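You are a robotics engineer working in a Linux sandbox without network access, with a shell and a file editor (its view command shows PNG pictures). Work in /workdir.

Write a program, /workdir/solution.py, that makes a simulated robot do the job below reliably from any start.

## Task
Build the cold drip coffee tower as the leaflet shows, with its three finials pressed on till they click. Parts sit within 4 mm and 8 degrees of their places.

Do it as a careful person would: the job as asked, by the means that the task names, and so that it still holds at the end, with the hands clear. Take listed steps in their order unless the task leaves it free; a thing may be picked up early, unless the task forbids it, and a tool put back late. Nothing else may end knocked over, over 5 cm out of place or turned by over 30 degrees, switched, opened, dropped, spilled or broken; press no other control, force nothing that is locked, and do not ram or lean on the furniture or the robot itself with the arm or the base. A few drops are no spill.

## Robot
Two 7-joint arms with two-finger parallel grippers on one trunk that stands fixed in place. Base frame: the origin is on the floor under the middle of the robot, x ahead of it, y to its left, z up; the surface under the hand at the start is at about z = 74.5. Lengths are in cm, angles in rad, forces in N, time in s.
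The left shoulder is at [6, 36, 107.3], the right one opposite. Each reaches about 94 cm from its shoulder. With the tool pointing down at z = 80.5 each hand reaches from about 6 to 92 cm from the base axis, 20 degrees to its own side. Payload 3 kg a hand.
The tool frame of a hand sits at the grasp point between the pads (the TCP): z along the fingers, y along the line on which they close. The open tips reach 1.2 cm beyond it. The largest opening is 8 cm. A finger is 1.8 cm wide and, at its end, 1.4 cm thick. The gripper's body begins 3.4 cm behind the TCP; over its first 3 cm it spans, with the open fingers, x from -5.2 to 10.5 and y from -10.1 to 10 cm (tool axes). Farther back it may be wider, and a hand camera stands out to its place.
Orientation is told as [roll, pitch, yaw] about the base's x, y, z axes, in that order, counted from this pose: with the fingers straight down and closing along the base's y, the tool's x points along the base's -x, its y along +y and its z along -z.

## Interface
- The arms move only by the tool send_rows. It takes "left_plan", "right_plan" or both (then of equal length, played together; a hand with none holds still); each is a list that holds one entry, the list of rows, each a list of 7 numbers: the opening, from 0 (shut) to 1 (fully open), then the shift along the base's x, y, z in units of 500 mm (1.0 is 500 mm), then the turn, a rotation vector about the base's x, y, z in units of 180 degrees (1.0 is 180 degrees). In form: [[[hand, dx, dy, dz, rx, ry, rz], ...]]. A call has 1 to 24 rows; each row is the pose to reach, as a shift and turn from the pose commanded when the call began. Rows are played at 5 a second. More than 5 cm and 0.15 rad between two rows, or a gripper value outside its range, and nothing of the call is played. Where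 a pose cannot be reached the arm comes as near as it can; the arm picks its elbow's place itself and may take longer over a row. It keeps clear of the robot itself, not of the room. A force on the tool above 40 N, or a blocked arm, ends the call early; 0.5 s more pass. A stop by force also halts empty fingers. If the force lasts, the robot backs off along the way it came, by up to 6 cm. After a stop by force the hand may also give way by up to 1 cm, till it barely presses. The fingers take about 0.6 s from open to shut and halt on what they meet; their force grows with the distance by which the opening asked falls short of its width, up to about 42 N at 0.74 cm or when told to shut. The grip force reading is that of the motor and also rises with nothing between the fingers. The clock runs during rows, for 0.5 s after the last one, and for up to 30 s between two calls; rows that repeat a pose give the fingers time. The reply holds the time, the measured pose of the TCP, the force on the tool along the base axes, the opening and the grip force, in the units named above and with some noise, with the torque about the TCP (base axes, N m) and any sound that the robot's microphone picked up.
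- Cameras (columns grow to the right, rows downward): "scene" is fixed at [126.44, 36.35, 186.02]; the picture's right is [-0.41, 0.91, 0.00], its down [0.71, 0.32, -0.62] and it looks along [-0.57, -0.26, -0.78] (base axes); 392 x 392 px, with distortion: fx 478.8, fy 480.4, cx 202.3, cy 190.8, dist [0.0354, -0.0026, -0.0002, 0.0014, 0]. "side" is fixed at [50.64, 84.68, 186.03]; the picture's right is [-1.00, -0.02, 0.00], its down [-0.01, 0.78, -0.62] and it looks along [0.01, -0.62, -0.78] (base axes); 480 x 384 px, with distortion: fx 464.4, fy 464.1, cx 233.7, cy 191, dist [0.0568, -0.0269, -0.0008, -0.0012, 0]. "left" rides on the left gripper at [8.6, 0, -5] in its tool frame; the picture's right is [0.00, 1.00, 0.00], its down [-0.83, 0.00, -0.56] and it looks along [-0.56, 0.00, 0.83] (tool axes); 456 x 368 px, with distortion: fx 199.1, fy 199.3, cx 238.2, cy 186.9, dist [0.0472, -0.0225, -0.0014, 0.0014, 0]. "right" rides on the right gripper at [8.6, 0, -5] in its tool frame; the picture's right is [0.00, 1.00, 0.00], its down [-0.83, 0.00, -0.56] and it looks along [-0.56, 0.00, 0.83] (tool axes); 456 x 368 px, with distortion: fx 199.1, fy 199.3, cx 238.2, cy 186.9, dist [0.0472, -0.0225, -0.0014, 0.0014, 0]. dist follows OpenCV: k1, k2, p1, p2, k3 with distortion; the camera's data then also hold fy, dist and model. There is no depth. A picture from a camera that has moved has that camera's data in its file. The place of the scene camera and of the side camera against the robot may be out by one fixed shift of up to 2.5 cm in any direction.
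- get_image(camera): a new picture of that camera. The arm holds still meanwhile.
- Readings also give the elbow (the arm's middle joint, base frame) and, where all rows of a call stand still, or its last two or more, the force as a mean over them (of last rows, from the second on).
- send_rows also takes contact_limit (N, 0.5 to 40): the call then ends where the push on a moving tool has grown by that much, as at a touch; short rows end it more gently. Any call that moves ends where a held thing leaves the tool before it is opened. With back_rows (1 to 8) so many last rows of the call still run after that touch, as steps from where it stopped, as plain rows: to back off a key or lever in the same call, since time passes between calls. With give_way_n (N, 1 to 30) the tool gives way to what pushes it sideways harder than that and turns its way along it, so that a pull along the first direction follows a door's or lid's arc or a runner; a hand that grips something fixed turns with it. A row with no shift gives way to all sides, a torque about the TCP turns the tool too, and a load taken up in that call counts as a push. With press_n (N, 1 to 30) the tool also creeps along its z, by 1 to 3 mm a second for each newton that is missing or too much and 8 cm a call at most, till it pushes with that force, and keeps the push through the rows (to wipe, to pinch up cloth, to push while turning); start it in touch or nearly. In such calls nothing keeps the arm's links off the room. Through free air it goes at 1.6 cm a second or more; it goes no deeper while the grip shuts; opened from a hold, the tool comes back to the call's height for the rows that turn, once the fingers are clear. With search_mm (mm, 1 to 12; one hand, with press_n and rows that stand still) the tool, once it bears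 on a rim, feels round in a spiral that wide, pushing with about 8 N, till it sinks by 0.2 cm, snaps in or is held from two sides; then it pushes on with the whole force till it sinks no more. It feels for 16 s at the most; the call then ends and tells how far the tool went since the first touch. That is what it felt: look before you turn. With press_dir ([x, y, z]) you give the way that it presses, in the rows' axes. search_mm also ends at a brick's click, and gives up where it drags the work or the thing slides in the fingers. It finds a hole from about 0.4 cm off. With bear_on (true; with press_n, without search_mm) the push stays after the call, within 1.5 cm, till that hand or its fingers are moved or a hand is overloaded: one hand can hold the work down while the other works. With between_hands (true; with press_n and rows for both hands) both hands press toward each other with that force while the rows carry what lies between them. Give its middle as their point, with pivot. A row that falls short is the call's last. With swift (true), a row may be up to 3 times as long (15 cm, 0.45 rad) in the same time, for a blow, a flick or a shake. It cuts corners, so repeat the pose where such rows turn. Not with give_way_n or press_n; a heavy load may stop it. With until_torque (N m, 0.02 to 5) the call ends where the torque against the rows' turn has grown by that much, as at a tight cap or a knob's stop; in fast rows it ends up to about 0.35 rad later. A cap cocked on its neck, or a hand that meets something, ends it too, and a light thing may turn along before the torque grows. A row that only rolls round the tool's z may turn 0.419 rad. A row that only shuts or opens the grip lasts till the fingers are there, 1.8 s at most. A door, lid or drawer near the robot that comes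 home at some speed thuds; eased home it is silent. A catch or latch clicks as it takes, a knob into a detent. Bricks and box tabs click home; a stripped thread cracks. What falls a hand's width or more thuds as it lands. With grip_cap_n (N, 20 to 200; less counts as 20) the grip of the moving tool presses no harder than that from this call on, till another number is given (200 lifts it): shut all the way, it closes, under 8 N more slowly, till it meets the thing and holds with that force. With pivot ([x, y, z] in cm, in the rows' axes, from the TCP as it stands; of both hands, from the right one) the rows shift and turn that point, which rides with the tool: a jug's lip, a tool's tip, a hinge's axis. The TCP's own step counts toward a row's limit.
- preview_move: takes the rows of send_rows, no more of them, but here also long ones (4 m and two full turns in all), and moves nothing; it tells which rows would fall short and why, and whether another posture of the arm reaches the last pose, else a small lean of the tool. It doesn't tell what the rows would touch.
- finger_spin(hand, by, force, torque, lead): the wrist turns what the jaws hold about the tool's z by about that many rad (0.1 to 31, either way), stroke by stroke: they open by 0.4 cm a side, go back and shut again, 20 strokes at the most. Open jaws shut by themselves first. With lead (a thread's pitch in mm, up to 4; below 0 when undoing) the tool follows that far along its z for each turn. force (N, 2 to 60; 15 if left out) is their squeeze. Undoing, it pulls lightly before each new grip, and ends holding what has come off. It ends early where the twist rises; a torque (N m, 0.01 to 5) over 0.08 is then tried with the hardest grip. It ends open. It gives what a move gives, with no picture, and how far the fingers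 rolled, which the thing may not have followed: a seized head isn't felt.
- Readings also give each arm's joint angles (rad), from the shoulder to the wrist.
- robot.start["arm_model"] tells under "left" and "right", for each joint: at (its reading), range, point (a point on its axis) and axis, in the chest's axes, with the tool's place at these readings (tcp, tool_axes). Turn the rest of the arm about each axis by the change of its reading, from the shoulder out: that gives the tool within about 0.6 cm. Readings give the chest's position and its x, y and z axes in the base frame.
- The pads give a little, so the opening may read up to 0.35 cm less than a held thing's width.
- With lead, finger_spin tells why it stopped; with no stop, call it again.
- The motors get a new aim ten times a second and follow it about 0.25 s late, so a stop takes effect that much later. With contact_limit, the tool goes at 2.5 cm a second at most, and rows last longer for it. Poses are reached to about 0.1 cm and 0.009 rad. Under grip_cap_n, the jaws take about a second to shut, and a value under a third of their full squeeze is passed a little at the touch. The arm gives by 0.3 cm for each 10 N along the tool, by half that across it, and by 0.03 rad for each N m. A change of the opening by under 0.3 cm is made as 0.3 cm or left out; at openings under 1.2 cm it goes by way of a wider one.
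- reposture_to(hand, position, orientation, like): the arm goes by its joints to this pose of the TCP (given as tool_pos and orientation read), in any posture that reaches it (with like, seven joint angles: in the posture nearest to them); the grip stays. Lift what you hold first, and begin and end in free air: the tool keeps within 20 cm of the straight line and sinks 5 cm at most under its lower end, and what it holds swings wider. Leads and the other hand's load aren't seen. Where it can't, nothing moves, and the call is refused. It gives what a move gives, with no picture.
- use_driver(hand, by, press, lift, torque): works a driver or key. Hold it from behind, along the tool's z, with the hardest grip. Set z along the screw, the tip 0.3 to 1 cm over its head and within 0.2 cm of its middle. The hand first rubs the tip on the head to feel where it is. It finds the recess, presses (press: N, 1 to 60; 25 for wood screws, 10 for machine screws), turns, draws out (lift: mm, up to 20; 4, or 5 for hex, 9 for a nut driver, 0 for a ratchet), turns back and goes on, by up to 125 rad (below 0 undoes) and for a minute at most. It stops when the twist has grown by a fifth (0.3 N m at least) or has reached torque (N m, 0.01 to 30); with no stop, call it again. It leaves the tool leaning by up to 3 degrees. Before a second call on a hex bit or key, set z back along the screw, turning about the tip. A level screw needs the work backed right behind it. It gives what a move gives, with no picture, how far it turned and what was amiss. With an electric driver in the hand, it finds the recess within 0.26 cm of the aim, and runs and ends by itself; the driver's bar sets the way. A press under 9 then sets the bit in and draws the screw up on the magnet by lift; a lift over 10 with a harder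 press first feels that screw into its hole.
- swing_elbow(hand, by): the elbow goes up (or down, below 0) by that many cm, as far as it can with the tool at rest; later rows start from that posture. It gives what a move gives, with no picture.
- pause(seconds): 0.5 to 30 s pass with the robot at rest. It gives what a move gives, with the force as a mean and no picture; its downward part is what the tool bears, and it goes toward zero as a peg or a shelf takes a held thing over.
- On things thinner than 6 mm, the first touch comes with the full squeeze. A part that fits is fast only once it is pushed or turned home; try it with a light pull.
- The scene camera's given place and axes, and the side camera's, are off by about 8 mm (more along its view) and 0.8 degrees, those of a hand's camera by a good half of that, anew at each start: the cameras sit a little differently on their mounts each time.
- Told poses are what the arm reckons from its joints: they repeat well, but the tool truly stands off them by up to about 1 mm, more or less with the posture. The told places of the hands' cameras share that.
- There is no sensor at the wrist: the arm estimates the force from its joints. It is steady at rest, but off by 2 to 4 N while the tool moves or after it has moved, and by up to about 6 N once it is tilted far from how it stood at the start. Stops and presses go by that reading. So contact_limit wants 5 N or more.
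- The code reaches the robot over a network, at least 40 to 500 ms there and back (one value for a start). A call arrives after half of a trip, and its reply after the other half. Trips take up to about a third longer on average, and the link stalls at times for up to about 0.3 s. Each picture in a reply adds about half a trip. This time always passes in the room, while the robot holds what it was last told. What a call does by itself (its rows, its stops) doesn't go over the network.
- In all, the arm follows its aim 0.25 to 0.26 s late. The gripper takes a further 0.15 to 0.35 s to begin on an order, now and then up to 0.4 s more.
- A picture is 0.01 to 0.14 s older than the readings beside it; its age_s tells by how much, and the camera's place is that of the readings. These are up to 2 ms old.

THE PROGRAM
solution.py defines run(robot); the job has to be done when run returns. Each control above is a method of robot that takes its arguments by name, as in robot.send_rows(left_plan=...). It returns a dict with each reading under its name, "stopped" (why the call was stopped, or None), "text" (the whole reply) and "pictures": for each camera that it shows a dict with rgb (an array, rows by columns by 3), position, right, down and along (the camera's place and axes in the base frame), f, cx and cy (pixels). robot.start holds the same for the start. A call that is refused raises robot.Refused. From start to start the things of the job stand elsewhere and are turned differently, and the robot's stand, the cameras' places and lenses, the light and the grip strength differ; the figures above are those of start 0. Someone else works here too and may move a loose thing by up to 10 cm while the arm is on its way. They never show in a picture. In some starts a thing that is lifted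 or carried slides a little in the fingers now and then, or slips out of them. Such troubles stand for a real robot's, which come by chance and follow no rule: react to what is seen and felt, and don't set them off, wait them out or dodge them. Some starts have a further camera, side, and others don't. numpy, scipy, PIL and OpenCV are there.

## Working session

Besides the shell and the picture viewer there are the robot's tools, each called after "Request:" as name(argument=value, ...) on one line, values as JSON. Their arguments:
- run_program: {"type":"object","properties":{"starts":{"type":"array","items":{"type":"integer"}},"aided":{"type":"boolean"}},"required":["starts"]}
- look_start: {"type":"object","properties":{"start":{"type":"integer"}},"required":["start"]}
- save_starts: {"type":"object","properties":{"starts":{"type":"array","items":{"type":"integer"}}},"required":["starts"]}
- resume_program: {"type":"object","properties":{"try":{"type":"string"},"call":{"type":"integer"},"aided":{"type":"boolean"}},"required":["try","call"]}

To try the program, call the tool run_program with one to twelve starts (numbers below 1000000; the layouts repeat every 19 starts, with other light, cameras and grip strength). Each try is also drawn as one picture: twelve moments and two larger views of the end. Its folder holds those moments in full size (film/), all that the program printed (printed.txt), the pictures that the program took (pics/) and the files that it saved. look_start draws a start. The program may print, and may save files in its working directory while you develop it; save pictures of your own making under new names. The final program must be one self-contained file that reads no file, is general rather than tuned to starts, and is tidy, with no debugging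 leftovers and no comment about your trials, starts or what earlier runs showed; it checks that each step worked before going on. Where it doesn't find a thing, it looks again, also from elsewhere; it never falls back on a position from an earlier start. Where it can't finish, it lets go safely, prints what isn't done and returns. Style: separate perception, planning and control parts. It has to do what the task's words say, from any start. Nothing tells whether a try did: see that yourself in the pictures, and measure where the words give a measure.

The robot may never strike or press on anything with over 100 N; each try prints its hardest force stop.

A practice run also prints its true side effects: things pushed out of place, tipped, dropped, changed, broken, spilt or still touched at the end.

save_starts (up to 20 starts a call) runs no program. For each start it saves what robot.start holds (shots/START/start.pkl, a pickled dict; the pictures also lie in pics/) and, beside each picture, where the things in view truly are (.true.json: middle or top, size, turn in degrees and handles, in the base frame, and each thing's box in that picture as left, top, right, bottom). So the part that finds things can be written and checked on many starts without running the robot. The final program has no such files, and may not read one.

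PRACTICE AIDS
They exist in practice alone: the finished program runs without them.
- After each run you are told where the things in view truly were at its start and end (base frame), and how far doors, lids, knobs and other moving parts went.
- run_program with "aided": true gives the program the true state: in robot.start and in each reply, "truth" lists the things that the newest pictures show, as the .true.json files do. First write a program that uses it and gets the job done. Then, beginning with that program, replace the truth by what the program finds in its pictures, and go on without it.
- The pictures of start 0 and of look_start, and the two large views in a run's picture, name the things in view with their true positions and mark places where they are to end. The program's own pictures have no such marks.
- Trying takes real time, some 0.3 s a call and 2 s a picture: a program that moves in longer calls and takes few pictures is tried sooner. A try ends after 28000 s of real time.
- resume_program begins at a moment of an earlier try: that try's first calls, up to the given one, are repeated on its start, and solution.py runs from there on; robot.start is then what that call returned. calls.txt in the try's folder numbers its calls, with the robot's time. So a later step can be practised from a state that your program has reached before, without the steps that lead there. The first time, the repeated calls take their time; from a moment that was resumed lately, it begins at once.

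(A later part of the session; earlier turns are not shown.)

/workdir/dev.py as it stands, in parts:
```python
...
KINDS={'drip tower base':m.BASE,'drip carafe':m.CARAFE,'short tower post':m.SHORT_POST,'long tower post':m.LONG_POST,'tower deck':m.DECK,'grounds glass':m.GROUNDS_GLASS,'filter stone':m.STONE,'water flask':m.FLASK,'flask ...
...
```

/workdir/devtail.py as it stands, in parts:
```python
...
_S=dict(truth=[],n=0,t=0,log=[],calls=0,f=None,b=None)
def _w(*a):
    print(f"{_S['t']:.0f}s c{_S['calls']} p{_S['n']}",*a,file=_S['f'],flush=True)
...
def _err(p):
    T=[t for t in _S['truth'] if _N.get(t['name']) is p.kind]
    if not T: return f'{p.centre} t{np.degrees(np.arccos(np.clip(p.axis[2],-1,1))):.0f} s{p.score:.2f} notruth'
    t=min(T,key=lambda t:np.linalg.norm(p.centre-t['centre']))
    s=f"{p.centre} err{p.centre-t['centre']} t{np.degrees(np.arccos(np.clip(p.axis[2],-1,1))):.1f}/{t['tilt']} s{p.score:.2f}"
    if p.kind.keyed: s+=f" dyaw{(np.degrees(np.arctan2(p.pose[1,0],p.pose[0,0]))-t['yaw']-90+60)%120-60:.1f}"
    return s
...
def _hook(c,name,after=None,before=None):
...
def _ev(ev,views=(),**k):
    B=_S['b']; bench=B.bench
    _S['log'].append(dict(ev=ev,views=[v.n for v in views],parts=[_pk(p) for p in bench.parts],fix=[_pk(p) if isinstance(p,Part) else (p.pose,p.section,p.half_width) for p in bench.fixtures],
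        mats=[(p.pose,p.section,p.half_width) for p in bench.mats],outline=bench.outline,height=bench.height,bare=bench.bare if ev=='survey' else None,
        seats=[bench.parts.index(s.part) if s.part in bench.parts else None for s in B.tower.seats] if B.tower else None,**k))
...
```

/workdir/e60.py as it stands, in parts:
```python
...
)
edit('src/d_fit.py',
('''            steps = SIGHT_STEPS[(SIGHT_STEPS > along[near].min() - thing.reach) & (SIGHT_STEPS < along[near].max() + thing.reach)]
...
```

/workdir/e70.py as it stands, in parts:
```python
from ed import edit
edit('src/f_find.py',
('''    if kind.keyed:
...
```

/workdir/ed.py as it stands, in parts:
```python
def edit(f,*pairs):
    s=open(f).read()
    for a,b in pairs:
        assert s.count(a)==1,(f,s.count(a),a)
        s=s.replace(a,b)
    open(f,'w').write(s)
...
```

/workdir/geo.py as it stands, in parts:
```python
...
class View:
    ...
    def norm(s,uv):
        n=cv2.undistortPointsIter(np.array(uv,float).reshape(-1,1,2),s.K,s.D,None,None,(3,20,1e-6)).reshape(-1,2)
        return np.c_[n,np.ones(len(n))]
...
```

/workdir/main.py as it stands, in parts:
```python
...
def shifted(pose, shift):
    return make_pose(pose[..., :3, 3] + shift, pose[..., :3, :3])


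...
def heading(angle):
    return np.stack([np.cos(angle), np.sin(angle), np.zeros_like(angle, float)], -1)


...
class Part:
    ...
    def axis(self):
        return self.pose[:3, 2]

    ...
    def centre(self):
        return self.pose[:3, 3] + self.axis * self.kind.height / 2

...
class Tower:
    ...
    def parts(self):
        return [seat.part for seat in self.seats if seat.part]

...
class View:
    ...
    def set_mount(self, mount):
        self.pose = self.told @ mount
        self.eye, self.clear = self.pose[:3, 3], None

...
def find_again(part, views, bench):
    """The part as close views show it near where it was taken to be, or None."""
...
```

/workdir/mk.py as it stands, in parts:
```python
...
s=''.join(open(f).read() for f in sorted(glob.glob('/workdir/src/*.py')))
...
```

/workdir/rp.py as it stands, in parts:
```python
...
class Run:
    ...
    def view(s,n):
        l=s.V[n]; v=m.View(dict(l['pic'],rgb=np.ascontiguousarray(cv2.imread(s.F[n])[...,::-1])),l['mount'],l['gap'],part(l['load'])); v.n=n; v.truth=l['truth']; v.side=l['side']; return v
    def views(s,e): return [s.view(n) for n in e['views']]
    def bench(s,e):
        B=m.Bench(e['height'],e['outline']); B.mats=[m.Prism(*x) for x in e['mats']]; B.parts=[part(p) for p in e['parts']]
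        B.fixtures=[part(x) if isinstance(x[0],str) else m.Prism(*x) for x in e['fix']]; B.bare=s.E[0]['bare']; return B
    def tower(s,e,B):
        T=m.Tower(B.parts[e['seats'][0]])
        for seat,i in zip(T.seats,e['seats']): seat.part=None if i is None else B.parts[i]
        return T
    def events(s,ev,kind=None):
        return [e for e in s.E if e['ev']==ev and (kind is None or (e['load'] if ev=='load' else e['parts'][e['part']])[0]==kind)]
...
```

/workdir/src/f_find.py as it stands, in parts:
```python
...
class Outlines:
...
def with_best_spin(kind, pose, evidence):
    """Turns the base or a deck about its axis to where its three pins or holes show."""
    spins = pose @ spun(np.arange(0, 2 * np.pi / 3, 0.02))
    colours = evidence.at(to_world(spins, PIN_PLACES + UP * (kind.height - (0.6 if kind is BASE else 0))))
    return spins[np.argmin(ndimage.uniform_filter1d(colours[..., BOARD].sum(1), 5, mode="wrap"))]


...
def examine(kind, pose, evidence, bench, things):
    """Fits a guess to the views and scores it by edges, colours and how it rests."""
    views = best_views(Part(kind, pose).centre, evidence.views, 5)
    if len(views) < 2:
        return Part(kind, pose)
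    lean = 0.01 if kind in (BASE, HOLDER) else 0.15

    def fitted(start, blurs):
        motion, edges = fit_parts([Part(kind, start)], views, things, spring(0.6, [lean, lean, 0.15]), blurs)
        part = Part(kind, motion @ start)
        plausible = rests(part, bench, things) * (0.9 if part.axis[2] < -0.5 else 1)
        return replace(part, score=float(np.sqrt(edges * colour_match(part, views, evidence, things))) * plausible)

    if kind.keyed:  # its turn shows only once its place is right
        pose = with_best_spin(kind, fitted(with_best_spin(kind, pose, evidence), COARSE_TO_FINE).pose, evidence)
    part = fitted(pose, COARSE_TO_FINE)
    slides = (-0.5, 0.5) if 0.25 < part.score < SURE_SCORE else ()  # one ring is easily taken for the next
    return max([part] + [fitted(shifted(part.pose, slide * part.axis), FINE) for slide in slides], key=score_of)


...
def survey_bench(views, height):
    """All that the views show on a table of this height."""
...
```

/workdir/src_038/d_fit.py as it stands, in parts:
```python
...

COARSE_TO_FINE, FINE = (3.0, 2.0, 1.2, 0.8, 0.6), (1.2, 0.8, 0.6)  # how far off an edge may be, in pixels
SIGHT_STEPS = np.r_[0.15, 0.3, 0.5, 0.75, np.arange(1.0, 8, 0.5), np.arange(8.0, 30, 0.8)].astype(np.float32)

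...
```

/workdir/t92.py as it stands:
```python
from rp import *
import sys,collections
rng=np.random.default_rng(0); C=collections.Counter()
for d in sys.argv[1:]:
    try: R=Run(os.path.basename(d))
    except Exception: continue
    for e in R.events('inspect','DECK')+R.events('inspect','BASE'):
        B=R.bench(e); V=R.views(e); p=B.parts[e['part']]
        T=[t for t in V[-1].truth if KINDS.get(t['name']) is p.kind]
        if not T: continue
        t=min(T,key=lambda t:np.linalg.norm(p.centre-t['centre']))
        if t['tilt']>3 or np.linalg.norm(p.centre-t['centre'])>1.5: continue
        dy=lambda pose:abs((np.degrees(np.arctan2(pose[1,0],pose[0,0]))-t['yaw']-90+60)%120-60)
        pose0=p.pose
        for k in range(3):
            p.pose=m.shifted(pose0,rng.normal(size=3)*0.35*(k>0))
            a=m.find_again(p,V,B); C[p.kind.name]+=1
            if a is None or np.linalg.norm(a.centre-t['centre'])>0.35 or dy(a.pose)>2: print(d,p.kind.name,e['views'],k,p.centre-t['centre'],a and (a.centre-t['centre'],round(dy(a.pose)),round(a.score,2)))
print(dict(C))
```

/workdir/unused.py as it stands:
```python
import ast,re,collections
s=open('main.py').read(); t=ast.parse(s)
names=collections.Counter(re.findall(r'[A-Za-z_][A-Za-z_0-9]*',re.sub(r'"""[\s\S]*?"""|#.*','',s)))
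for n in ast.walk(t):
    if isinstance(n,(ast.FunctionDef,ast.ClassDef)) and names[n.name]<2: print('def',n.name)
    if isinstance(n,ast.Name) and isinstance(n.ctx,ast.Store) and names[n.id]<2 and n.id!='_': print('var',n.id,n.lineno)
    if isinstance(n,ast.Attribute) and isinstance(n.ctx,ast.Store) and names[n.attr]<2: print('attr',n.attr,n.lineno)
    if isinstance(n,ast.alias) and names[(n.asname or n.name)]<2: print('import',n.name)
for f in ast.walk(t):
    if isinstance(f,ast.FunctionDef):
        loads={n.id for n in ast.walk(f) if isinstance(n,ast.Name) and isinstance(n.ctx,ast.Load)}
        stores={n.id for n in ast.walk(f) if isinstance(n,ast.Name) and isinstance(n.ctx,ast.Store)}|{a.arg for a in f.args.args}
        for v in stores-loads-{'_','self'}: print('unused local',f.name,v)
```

View /workdir/v/seq.png

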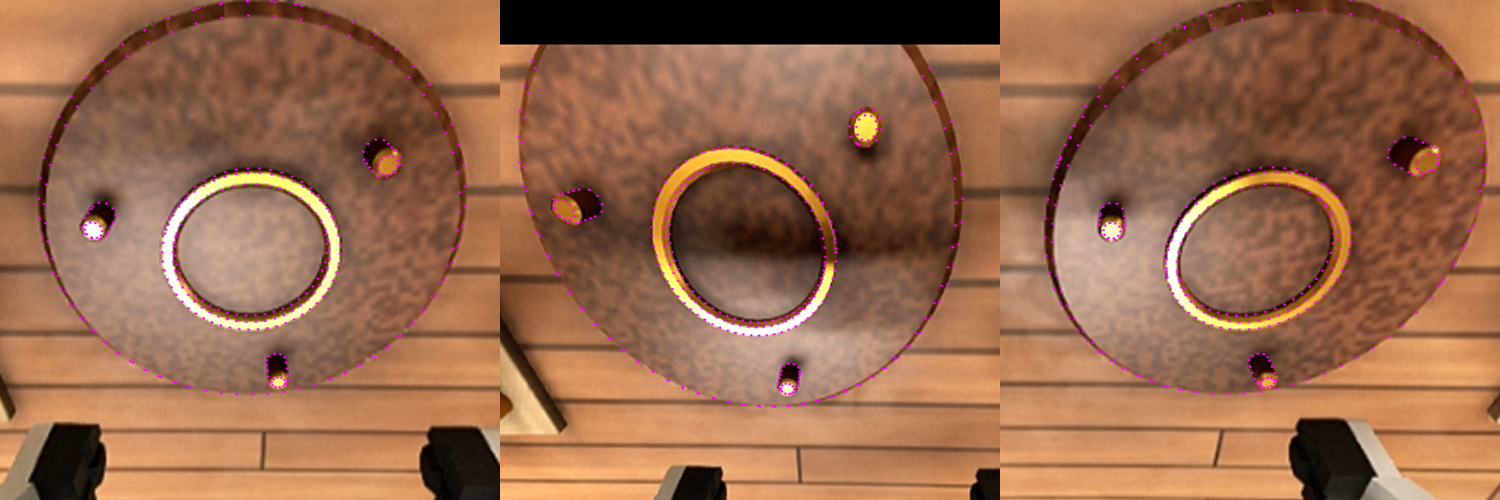

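```bash
cd /workdir && cat src/c_cam.py; cat > t93.py <<'E'
import pickle,glob,numpy as np,re,sys
np.set_printoptions(precision=2,suppress=True,linewidth=170)
for d in sorted(glob.glob('runs/0[2-9]*/dev.txt')):
    if d[5:8]<sys.argv[1]: continue
    E={'left':[],'right':[]}; last=None
    for l in open(d):
        a=re.search(r'confirm .* err\[([^\]]*)\]',l)
        if a: last=np.array(a.group(1).split(),float)
        b=re.search(r'PICK .* (left|right) ',l)
        if b and last is not None: E[b.group(1)].append(last); last=None
    r={k:np.median(v,0) for k,v in E.items() if v}
    if r and max(np.abs(v).max() for v in r.values())>0.17: print(d[5:-8],r)
E
python t93.py 027; ls runs/0[2-9]*/dev.txt | awk -F/ '$2>="027"' | wc -l
```

```text
# ======================================================================================
# Perception
# ======================================================================================

# ---- Cameras -------------------------------------------------------------------------

CAMERA_IN_TOOL = make_pose([8.6, 0, -5], np.array([[0, 1, 0], [-0.8272, 0, -0.562], [-0.562, 0, 0.8272]]).T)
PAD_SPOTS = np.array([[0.2, -4.41, 0.11], [0.2, 4.41, 0.11]])  # middles of the open black pads
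# Two blocks that cover a finger: the z of their ends, and at each end how far they reach outwards from the pad.
FINGER_BLOCKS = [((1.35, -0.7), ((-0.15, 1.55), (-0.15, 1.85))), ((-0.7, -5.0), ((-0.1, 1.85), (-0.3, 3.6)))]


def sample(image, pixels, interpolation=cv2.INTER_LINEAR):
    """The image's values at an array of pixels of any shape."""
    flat = pixels.reshape(-1, 2).astype(np.float32)
    padded = np.concatenate([flat, np.zeros((-len(flat) % 512 + 512, 2), np.float32)])
    values = cv2.remap(image, padded.reshape(-1, 512, 2), None, interpolation, borderMode=cv2.BORDER_REPLICATE)
    return values.reshape(len(padded), -1)[:len(flat)].reshape(pixels.shape[:-1] + image.shape[2:])


class View:
    """A picture from a hand camera, with the poses of the camera and the tool."""

    def __init__(self, picture, mount=np.eye(4), gap=8.0, load=None):
        self.rgb = picture["rgb"]
        self.size = np.array(self.rgb.shape[1::-1])
        self.focal = np.array([picture["f"], picture.get("fy", picture["f"])], float)
        self.centre = np.array([picture["cx"], picture["cy"]], float)
        self.dist = np.array(picture.get("dist", np.zeros(5)), float)
        left, _, right = np.linalg.svd(np.array([picture["right"], picture["down"], picture["along"]], float).T)
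        self.told = make_pose(picture["position"], left @ right)
        self.tool = self.told @ inverse(CAMERA_IN_TOOL)
        self.gap, self.load = gap, load  # the hand's opening, and the part in it with its pose in the tool
        self.edges = self.colours = self.clear = None
        self.set_mount(mount)

    def set_mount(self, mount):
        self.pose = self.told @ mount
        self.eye, self.clear = self.pose[:3, 3], None

    def project(self, points):
        local = (points - self.eye.astype(points.dtype)) @ self.pose[:3, :3].astype(points.dtype)
        depth = np.maximum(local[..., 2], 1e-3)
        x, y = np.clip(local[..., 0] / depth, -9, 9), np.clip(local[..., 1] / depth, -9, 9)
        k1, k2, p1, p2, k3 = self.dist.tolist()
        r2 = np.minimum(x * x + y * y, 2.6)
        gain = 1 + r2 * (k1 + r2 * (k2 + r2 * k3))
        u = x * gain + 2 * p1 * x * y + p2 * (r2 + 2 * x * x)
        v = y * gain + p1 * (r2 + 2 * y * y) + 2 * p2 * x * y
        return (np.stack([u, v], -1) * self.focal + self.centre).astype(points.dtype)

    def rays(self, pixels):
        matrix = np.array([[self.focal[0], 0, self.centre[0]], [0, self.focal[1], self.centre[1]], [0, 0, 1]])
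        flat = cv2.undistortPoints(np.asarray(pixels, float).reshape(-1, 1, 2), matrix, self.dist)[:, 0]
        return unit(np.c_[flat, np.ones(len(flat))] @ self.pose[:3, :3].T)

    def shows(self, pixels):
        """Which pixels lie within the picture and beside the hand."""
        if self.clear is None:
            clear = np.zeros(self.rgb.shape[:2], np.uint8)
            clear[4:-4, 4:-4] = 1
            for side, (depths, widths) in itertools.product((-1, 1), FINGER_BLOCKS):
                corners = [(x, side * (self.gap / 2 + y), z)
                           for x in (-1.05, 1.05) for z, ys in zip(depths, widths) for y in ys]
                hull = cv2.convexHull(self.project(to_world(self.tool, np.array(corners))).round().astype(np.int32))
                cv2.fillConvexPoly(clear, hull, 0)
            clear[-20:] = 0
            self.clear = clear
        return sample(self.clear, pixels, cv2.INTER_NEAREST) > 0


def find_pads(views):
    """Where the two black finger pads lie in the pictures of an open hand."""
    top = int(views[0].project(to_world(views[0].tool, PAD_SPOTS))[0, 1]) - 66
    brightness = np.median([view.rgb[top:top + 115] for view in views], 0).max(2)
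    spots = []
    for guess in views[0].project(to_world(views[0].tool, PAD_SPOTS)):
        first = int(guess[0]) - 70
        window = brightness[:, first:first + 140]
        dark, light = np.percentile(window, [3, 50])
        share = np.clip(((dark + light) / 2 - window) / (0.3 * (light - dark)) + 0.5, 0, 1)
        labels, _ = ndimage.label(share > 0.5)
        largest = labels == 1 + np.argmax(np.bincount(labels.ravel())[1:])
        row, column = ndimage.center_of_mass(share * ndimage.binary_dilation(largest))
        spots.append([first + column, top + row])
    return np.array(spots)


def table_texture(view, grid, blur):
    """The table's pattern as this view shows it on a grid, and how far to trust each cell."""
    pixels = view.project(grid)
    grey = sample(np.log(view.rgb.mean(2, dtype=np.float32) + 12), pixels, cv2.INTER_CUBIC)
    band = cv2.GaussianBlur(grey, (0, 0), blur) - cv2.GaussianBlur(grey, (0, 0), 2.5 * blur)
    band /= np.sqrt(cv2.blur(band * band, (int(12 * blur) | 1,) * 2) + 1e-4)
    steep = -unit(grid - view.eye)[..., 2] > 0.55
    return band, (view.shows(pixels) & steep).astype(np.float32)


def table_equations(views, middle, height, step, blur):
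    """Normal equations for the mount (6) and the table's height that make the views agree."""
    span = np.arange(-40, 40, step)
    grid = lattice(middle[0] + span, middle[1] + span, [height])[:, :, 0].astype(np.float32)
    bands, seen = map(np.array, zip(*[table_texture(view, grid, blur) for view in views]))
    window = (int(12 * blur) | 1,) * 2
    trust = seen.copy()
    for _ in range(2):
        total = (bands * trust).sum(0)
        for i, band in enumerate(bands):
            others = total - band * trust[i]
            match = cv2.blur(band * others, window) / np.sqrt(cv2.blur(others * others, window) + 0.05)
            trust[i] = seen[i] * np.clip((match - 0.45) / 0.35, 0.001, 1)
    weight = trust.sum(0) + 1e-6
    mosaic = (bands * trust).sum(0) / weight
    slope = np.stack(np.gradient(mosaic, step), -1)
    cells = (weight > 1.5) & (np.linalg.norm(slope, axis=-1) > 0.4 / (blur * step))
    slope, trust = slope[cells], trust[:, cells]
    error = bands[:, cells] - mosaic[cells]
    trust = trust / (1 + (error / 0.7) ** 2)
    rows = []
    for view in views:
        ray = grid[cells] - view.eye
        pull = np.c_[slope, -(slope * ray[:, :2]).sum(1) / ray[:, 2]]
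        rows.append(np.c_[-pull @ view.pose[:3, :3], -np.cross(ray, pull) @ view.pose[:3, :3], pull[:, 2]])
    rows = np.array(rows)
    rows -= (rows * trust[..., None]).sum(0) / (trust.sum(0) + 1e-6)[:, None]
    rows, error, trust = rows.reshape(-1, 7), error.ravel(), trust.ravel() * 0.05 / blur ** 2
    return (rows * trust[:, None]).T @ rows, (rows * trust[:, None]).T @ error


def pad_equations(view, pads):
    """Normal equations for the mount that put the finger pads where the pictures show them."""
    spots = to_world(view.tool, PAD_SPOTS)
    now = view.project(spots)
    rows = np.zeros((4, 7))
    for k, nudge in enumerate(np.eye(6) * 1e-4):
        moved = view.pose @ inverse(make_pose(nudge[:3], turn(nudge[3:]))) @ inverse(view.pose)
        rows[:, k] = (view.project(to_world(moved, spots)) - now).ravel() / 1e-4
    return 4 * rows.T @ rows, 4 * rows.T @ (now - pads).ravel()


def calibrate(views, table_z):
    """How a hand camera truly sits on its mount, and the table's height; corrects the views."""
    pads, mount = find_pads(views), np.eye(4)
    middle = np.mean([view.eye for view in views], 0)
    damping = np.diag([1, 1, 1, 3e3, 3e3, 3e3, 1.0])
    for step, blur in [(None, None)] + [(0.4, 1.6)] * 3 + [(0.3, 1.2)] * 3 + [(0.2, 1.0)] * 3:
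        matrix, vector = pad_equations(views[0], pads)
        if step:
            more = table_equations(views, middle, table_z, step, blur)
            matrix, vector = matrix + more[0], vector + more[1]
        change = -np.linalg.solve(matrix + damping * (1 if step else [1, 1, 1, 1e4, 1e4, 1e4, 1]), vector)
        mount, table_z = mount @ make_pose(change[:3], turn(change[3:6])), table_z + change[6]
        for view in views:
            view.set_mount(mount)
    return mount, table_z


027_start44 {'left': array([0.1 , 0.18, 0.08]), 'right': array([-0.04,  0.02, -0.01])}
027_start48 {'left': array([ 0.22, -0.07,  0.1 ]), 'right': array([-0.02,  0.11, -0.05])}
027_start56 {'left': array([0.04, 0.18, 0.11]), 'right': array([-0.03, -0.08, -0.02])}
028_start51 {'left': array([ 0.04, -0.23,  0.11]), 'right': array([-0.02,  0.03, -0.02])}
030_start64 {'left': array([0.07, 0.2 , 0.12]), 'right': array([-0.15, -0.01, -0.09])}
030_start67 {'left': array([ 0.2 , -0.06,  0.1 ]), 'right': array([0.01, 0.07, 0.  ])}
032_start72 {'left': array([ 0.01, -0.21,  0.1 ]), 'right': array([ 0.06,  0.08, -0.03])}
032_start74 {'left': array([0.18, 0.08, 0.08]), 'right': array([-0.09, -0.07, -0.01])}
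033_start78 {'left': array([-0.12, -0.04,  0.1 ]), 'right': array([ 0.05, -0.19,  0.03])}
033_start79 {'left': array([ 0.07, -0.18,  0.14]), 'right': array([-0.08, -0.05, -0.29])}
033_start80 {'left': array([ 0.22, -0.01,  0.07]), 'right': array([-0.06,  0.13,  0.06])}
034_start81 {'left': array([-0.19, -0.01,  0.05]), 'right': array([ 0.01,  0.  , -0.02])}
035_start83 {'left': array([ 0.1 , -0.22,  0.11]), 'right': array([ 0.02,  0.05, -0.03])}
035_start84 {'left': array([0.22, 0.  , 0.12]), 'right': array([-0.04,  0.03, -0.01])}
037_start86 {'left': array([-10.42,  -9.67, -26.57]), 'right': array([-0.06,  0.08, -0.02])}
59
```

```bash
cd /workdir && cat > e71.py <<'E'
from ed import edit
edit('src/f_find.py',
('''    if kind.keyed:  # its turn shows only once its place is right
        pose = with_best_spin(kind, fitted(with_best_spin(kind, pose, evidence), COARSE_TO_FINE).pose, evidence)
''','''    for blurs in (WIDE, WIDE, COARSE_TO_FINE) if kind.keyed else ():  # its turn shows only once its place is right
        pose = with_best_spin(kind, fitted(pose, blurs).pose, evidence)
'''))
edit('src/d_fit.py',
('''COARSE_TO_FINE, FINE = (3.0, 2.0, 1.2, 0.8, 0.6), (1.2, 0.8, 0.6)  # how far off an edge may be, in pixels
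''','''# How far off an edge may be in the stages of a fit, in pixels.
WIDE, COARSE_TO_FINE, FINE = (7.0, 5.0, 3.0), (3.0, 2.0, 1.2, 0.8, 0.6), (1.2, 0.8, 0.6)
'''))
E
python e71.py; python mk.py; sed -i 's/0.35\*(k>0)/0.6*(k>0)/; s/>0.35 or dy/>0.45 or dy/' t92.py
(timeout 560 python t92.py runs/043* runs/03[02]* & timeout 560 python t92.py runs/03[35]* & wait)
```

```text
{'deck': 135, 'base': 39}
{'deck': 129, 'base': 48}
```

```bash
cd /workdir && cat > t94.py <<'E'
from rp import *
import sys,time
for d in sys.argv[1:]:
    try: R=Run(os.path.basename(d))
    except Exception: continue
    e=R.E[0]; k=R.L.index(e) if False else next(i for i,l in enumerate(R.L) if l is e)
    n=sum(l['ev']=='view' for l in R.L[:k])
    mounts={v['side']:v['mount'] for v in R.V}
    V=[R.view(i) for i in range(n)]
    for v in V: v.set_mount(mounts[v.side])
    t0=time.time(); B=m.survey_bench(V,e['height']); old=R.bench(e)
    ch=[(p.kind.name,p.centre.round(1)) for p in B.parts if not any(q.kind is p.kind and np.linalg.norm(q.centre-p.centre)<0.4 for q in old.parts)]
    print(d,len(B.parts),len(old.parts),[round(p.score,2) for p in B.parts if p.kind.keyed],[round(p.score,2) for p in old.parts if p.kind.keyed],ch,round(time.time()-t0),flush=True)
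E
(timeout 570 python t94.py runs/043* runs/03[02]* & timeout 570 python t94.py runs/03[35]* & wait)
```

```text
runs/043_start88 17 17 [0.75, 0.71, 0.69] [0.75, 0.71, 0.69] [] 15
runs/033_start75 16 16 [0.73, 0.65, 0.65] [0.73, 0.65, 0.65] [] 17
runs/043_start89 17 17 [0.77, 0.74, 0.67] [0.76, 0.74, 0.67] [] 15
runs/033_start76 17 17 [0.79, 0.72, 0.68] [0.8, 0.72, 0.68] [] 15
runs/043_start90 17 17 [0.8, 0.66, 0.62] [0.8, 0.66, 0.61] [] 16
runs/033_start77 17 17 [0.78, 0.75, 0.68] [0.78, 0.75, 0.68] [] 16
runs/043_start91 17 17 [0.77, 0.76, 0.71] [0.77, 0.76, 0.71] [] 16
runs/033_start78 17 17 [0.79, 0.79, 0.73] [0.8, 0.79, 0.73] [] 16
runs/030_start63 17 17 [0.8, 0.71, 0.7] [0.8, 0.71, 0.7] [] 16
runs/033_start79 17 17 [0.8, 0.73, 0.69] [0.8, 0.73, 0.69] [] 15
runs/030_start64 17 17 [0.77, 0.71, 0.71] [0.77, 0.72, 0.71] [] 17
runs/033_start80 17 17 [0.75, 0.69, 0.67] [0.75, 0.69, 0.67] [] 16
runs/033_start81 17 17 [0.74, 0.71, 0.66] [0.8, 0.74, 0.72] [('deck', array([ 46.6, -23.5,  76.8])), ('long post', array([63.7, -8.3, 83.2])), ('long post', array([ 64.1, -17.5,  82.2])), ('long post', array([ 64.2, -12.9,  82.2])), ('flask', array([ 58.9, -34.3,  79.8])), ('lid', array([ 55.5, -10.4,  77.3])), ('finial', array([ 37.7, -11.2,  75.3])), ('finial', array([42.8, -7.1, 76.5])), ('finial', array([56.8, -3.6, 76.5]))] 17
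runs/030_start65 17 17 [0.77, 0.75, 0.75] [0.77, 0.75, 0.75] [] 18
runs/033_start82 17 17 [0.73, 0.68, 0.68] [0.72, 0.69, 0.68] [('finial', array([45.9, -1.4, 75.7]))] 17
runs/030_start66 17 17 [0.78, 0.71, 0.69] [0.78, 0.7, 0.7] [] 18
runs/035_start78 17 17 [0.79, 0.79, 0.74] [0.8, 0.79, 0.74] [] 16
runs/030_start67 17 17 [0.78, 0.74, 0.71] [0.78, 0.74, 0.71] [] 17
runs/035_start83 17 17 [0.75, 0.68, 0.68] [0.75, 0.68, 0.67] [] 17
runs/030_start68 17 17 [0.76, 0.75, 0.75] [0.76, 0.75, 0.75] [] 16
runs/035_start84 17 17 [0.74, 0.7, 0.7] [0.74, 0.71, 0.7] [] 16
runs/032_start69 17 17 [0.71, 0.63, 0.61] [0.71, 0.63, 0.61] [] 16
runs/035_start85 17 17 [0.76, 0.67, 0.66] [0.76, 0.68, 0.66] [] 16
runs/032_start70 17 17 [0.74, 0.72, 0.7] [0.74, 0.72, 0.7] [('grounds glass', array([85.4, 46.5, 77.3]))] 15
runs/035_start86 17 17 [0.79, 0.71, 0.66] [0.79, 0.71, 0.66] [('flask', array([ 75.1, -42.4,  77.9]))] 16
runs/032_start71 17 17 [0.74, 0.7, 0.69] [0.74, 0.7, 0.69] [] 17
runs/035_start87 17 17 [0.71, 0.65, 0.64] [0.7, 0.65, 0.65] [] 16
runs/032_start72 17 17 [0.8, 0.73, 0.71] [0.8, 0.73, 0.71] [] 16
runs/032_start73 17 17 [0.74, 0.72, 0.63] [0.74, 0.71, 0.64] [] 15
runs/032_start74 17 17 [0.71, 0.66, 0.65] [0.71, 0.67, 0.66] [] 14
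```

```bash
cd /workdir && cat > t95.py <<'E'
from rp import *
import sys,collections,time
rng=np.random.default_rng(0); C=collections.Counter(); t0=time.time()
for d in sys.argv[1:]:
    try: R=Run(os.path.basename(d))
    except Exception: continue
    for e in R.events('inspect'):
        B=R.bench(e); p=B.parts[e['part']]
        if p.kind.keyed or time.time()-t0>540: continue
        V=R.views(e)
        T=[t for t in V[-1].truth if KINDS.get(t['name']) is p.kind]
        if not T: continue
        t=min(T,key=lambda t:np.linalg.norm(p.centre-t['centre']))
        if np.linalg.norm(p.centre-t['centre'])>0.6: continue
        pose0=p.pose
        a0=rng.uniform(0,6.28)
        p.pose=m.shifted(pose0,m.heading(a0)*rng.uniform(0.5,2.0))
        a=m.find_again(p,V,B); C[p.kind.name]+=1
        if a is None or np.linalg.norm(a.centre-t['centre'])>0.45 or (p.kind is not m.FINIAL and abs(np.degrees(np.arccos(np.clip(a.axis[2],-1,1)))-t['tilt'])>5): print(d[5:],p.kind.name,e['views'],(p.centre-t['centre']),t['tilt'],a and (a.centre-t['centre'],round(np.degrees(np.arccos(np.clip(a.axis[2],-1,1)))),round(a.score,2)),flush=True)
print(dict(C))
E
(python t95.py runs/043* runs/03[02]* & python t95.py runs/03[35]* & wait)
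```

```text
043_start88 grounds glass [74, 75, 76] [-1.79 -0.49  0.  ] 0 None
043_start89 short post [79, 80, 81] [-1.49  1.29 -0.45] 10 (array([ 0.1 ,  0.13, -0.6 ]), 16, 0.41)
043_start89 long post [169, 170, 171] [-1.7   0.46 -0.01] 10 None
043_start91 long post [147, 148, 149] [-0.14  1.15 -0.02] 11 None
033_start79 flask [201, 202, 203] [-1.24 -0.69 -0.42] 90 (array([-0.17,  0.03, -0.42]), 90, 0.68)
033_start80 flask [183, 184, 185] [ 0.15 -0.74 -0.09] 0 None
030_start67 grounds glass [112, 113, 114] [-1.35  1.15  0.02] 0 None
035_start78 flask [257, 258, 259] [-1.53 -0.31 -0.06] 0 None
035_start83 lid [261, 262, 263] [-1.43  1.09  0.1 ] 0 None
032_start69 grounds glass [104, 105, 106] [-0.03 -1.17  0.05] 0 None
035_start87 lid [277, 278, 279] [-0.62 -0.86 -0.02] 25 None
{'finial': 80, 'carafe': 17, 'short post': 67, 'grounds glass': 13, 'filter stone': 11, 'long post': 37, 'flask': 12, 'lid': 11}
032_start73 flask [192, 193, 194] [ 0.31  1.51 -0.06] 0 None
032_start74 flask [246, 247, 248] [-1.46 -0.83 -0.12] 0 None
{'carafe': 19, 'short post': 56, 'grounds glass': 25, 'filter stone': 22, 'long post': 60, 'finial': 118, 'flask': 21, 'lid': 20}
```

```bash
cd /workdir && python mk.py dev && python unused.py; awk 'length>120' main.py; cat >> devtail.py <<'E'

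_hook(globals(),'is_amiss',after=lambda r,p,v,b:r and _w('AMISS',_err(p)))
_hook(globals(),'find_in_seat',before=lambda s,g,v,b:_ev('inseat',v,seat=_S['b'].tower.seats.index(s)),after=lambda r,s,g,v,b:_w('INSEAT',s.kind.name,len(v),_err(r) if r else 'NONE'))
E
sed -i "/find_in_seat\|is_amiss/d" leantail.py seattail.py; python mk.py dev; df -h /workdir | tail -1
```

```text
def run
def __post_init__
/dev/vda        252G  5.9G   76G   8% /
```

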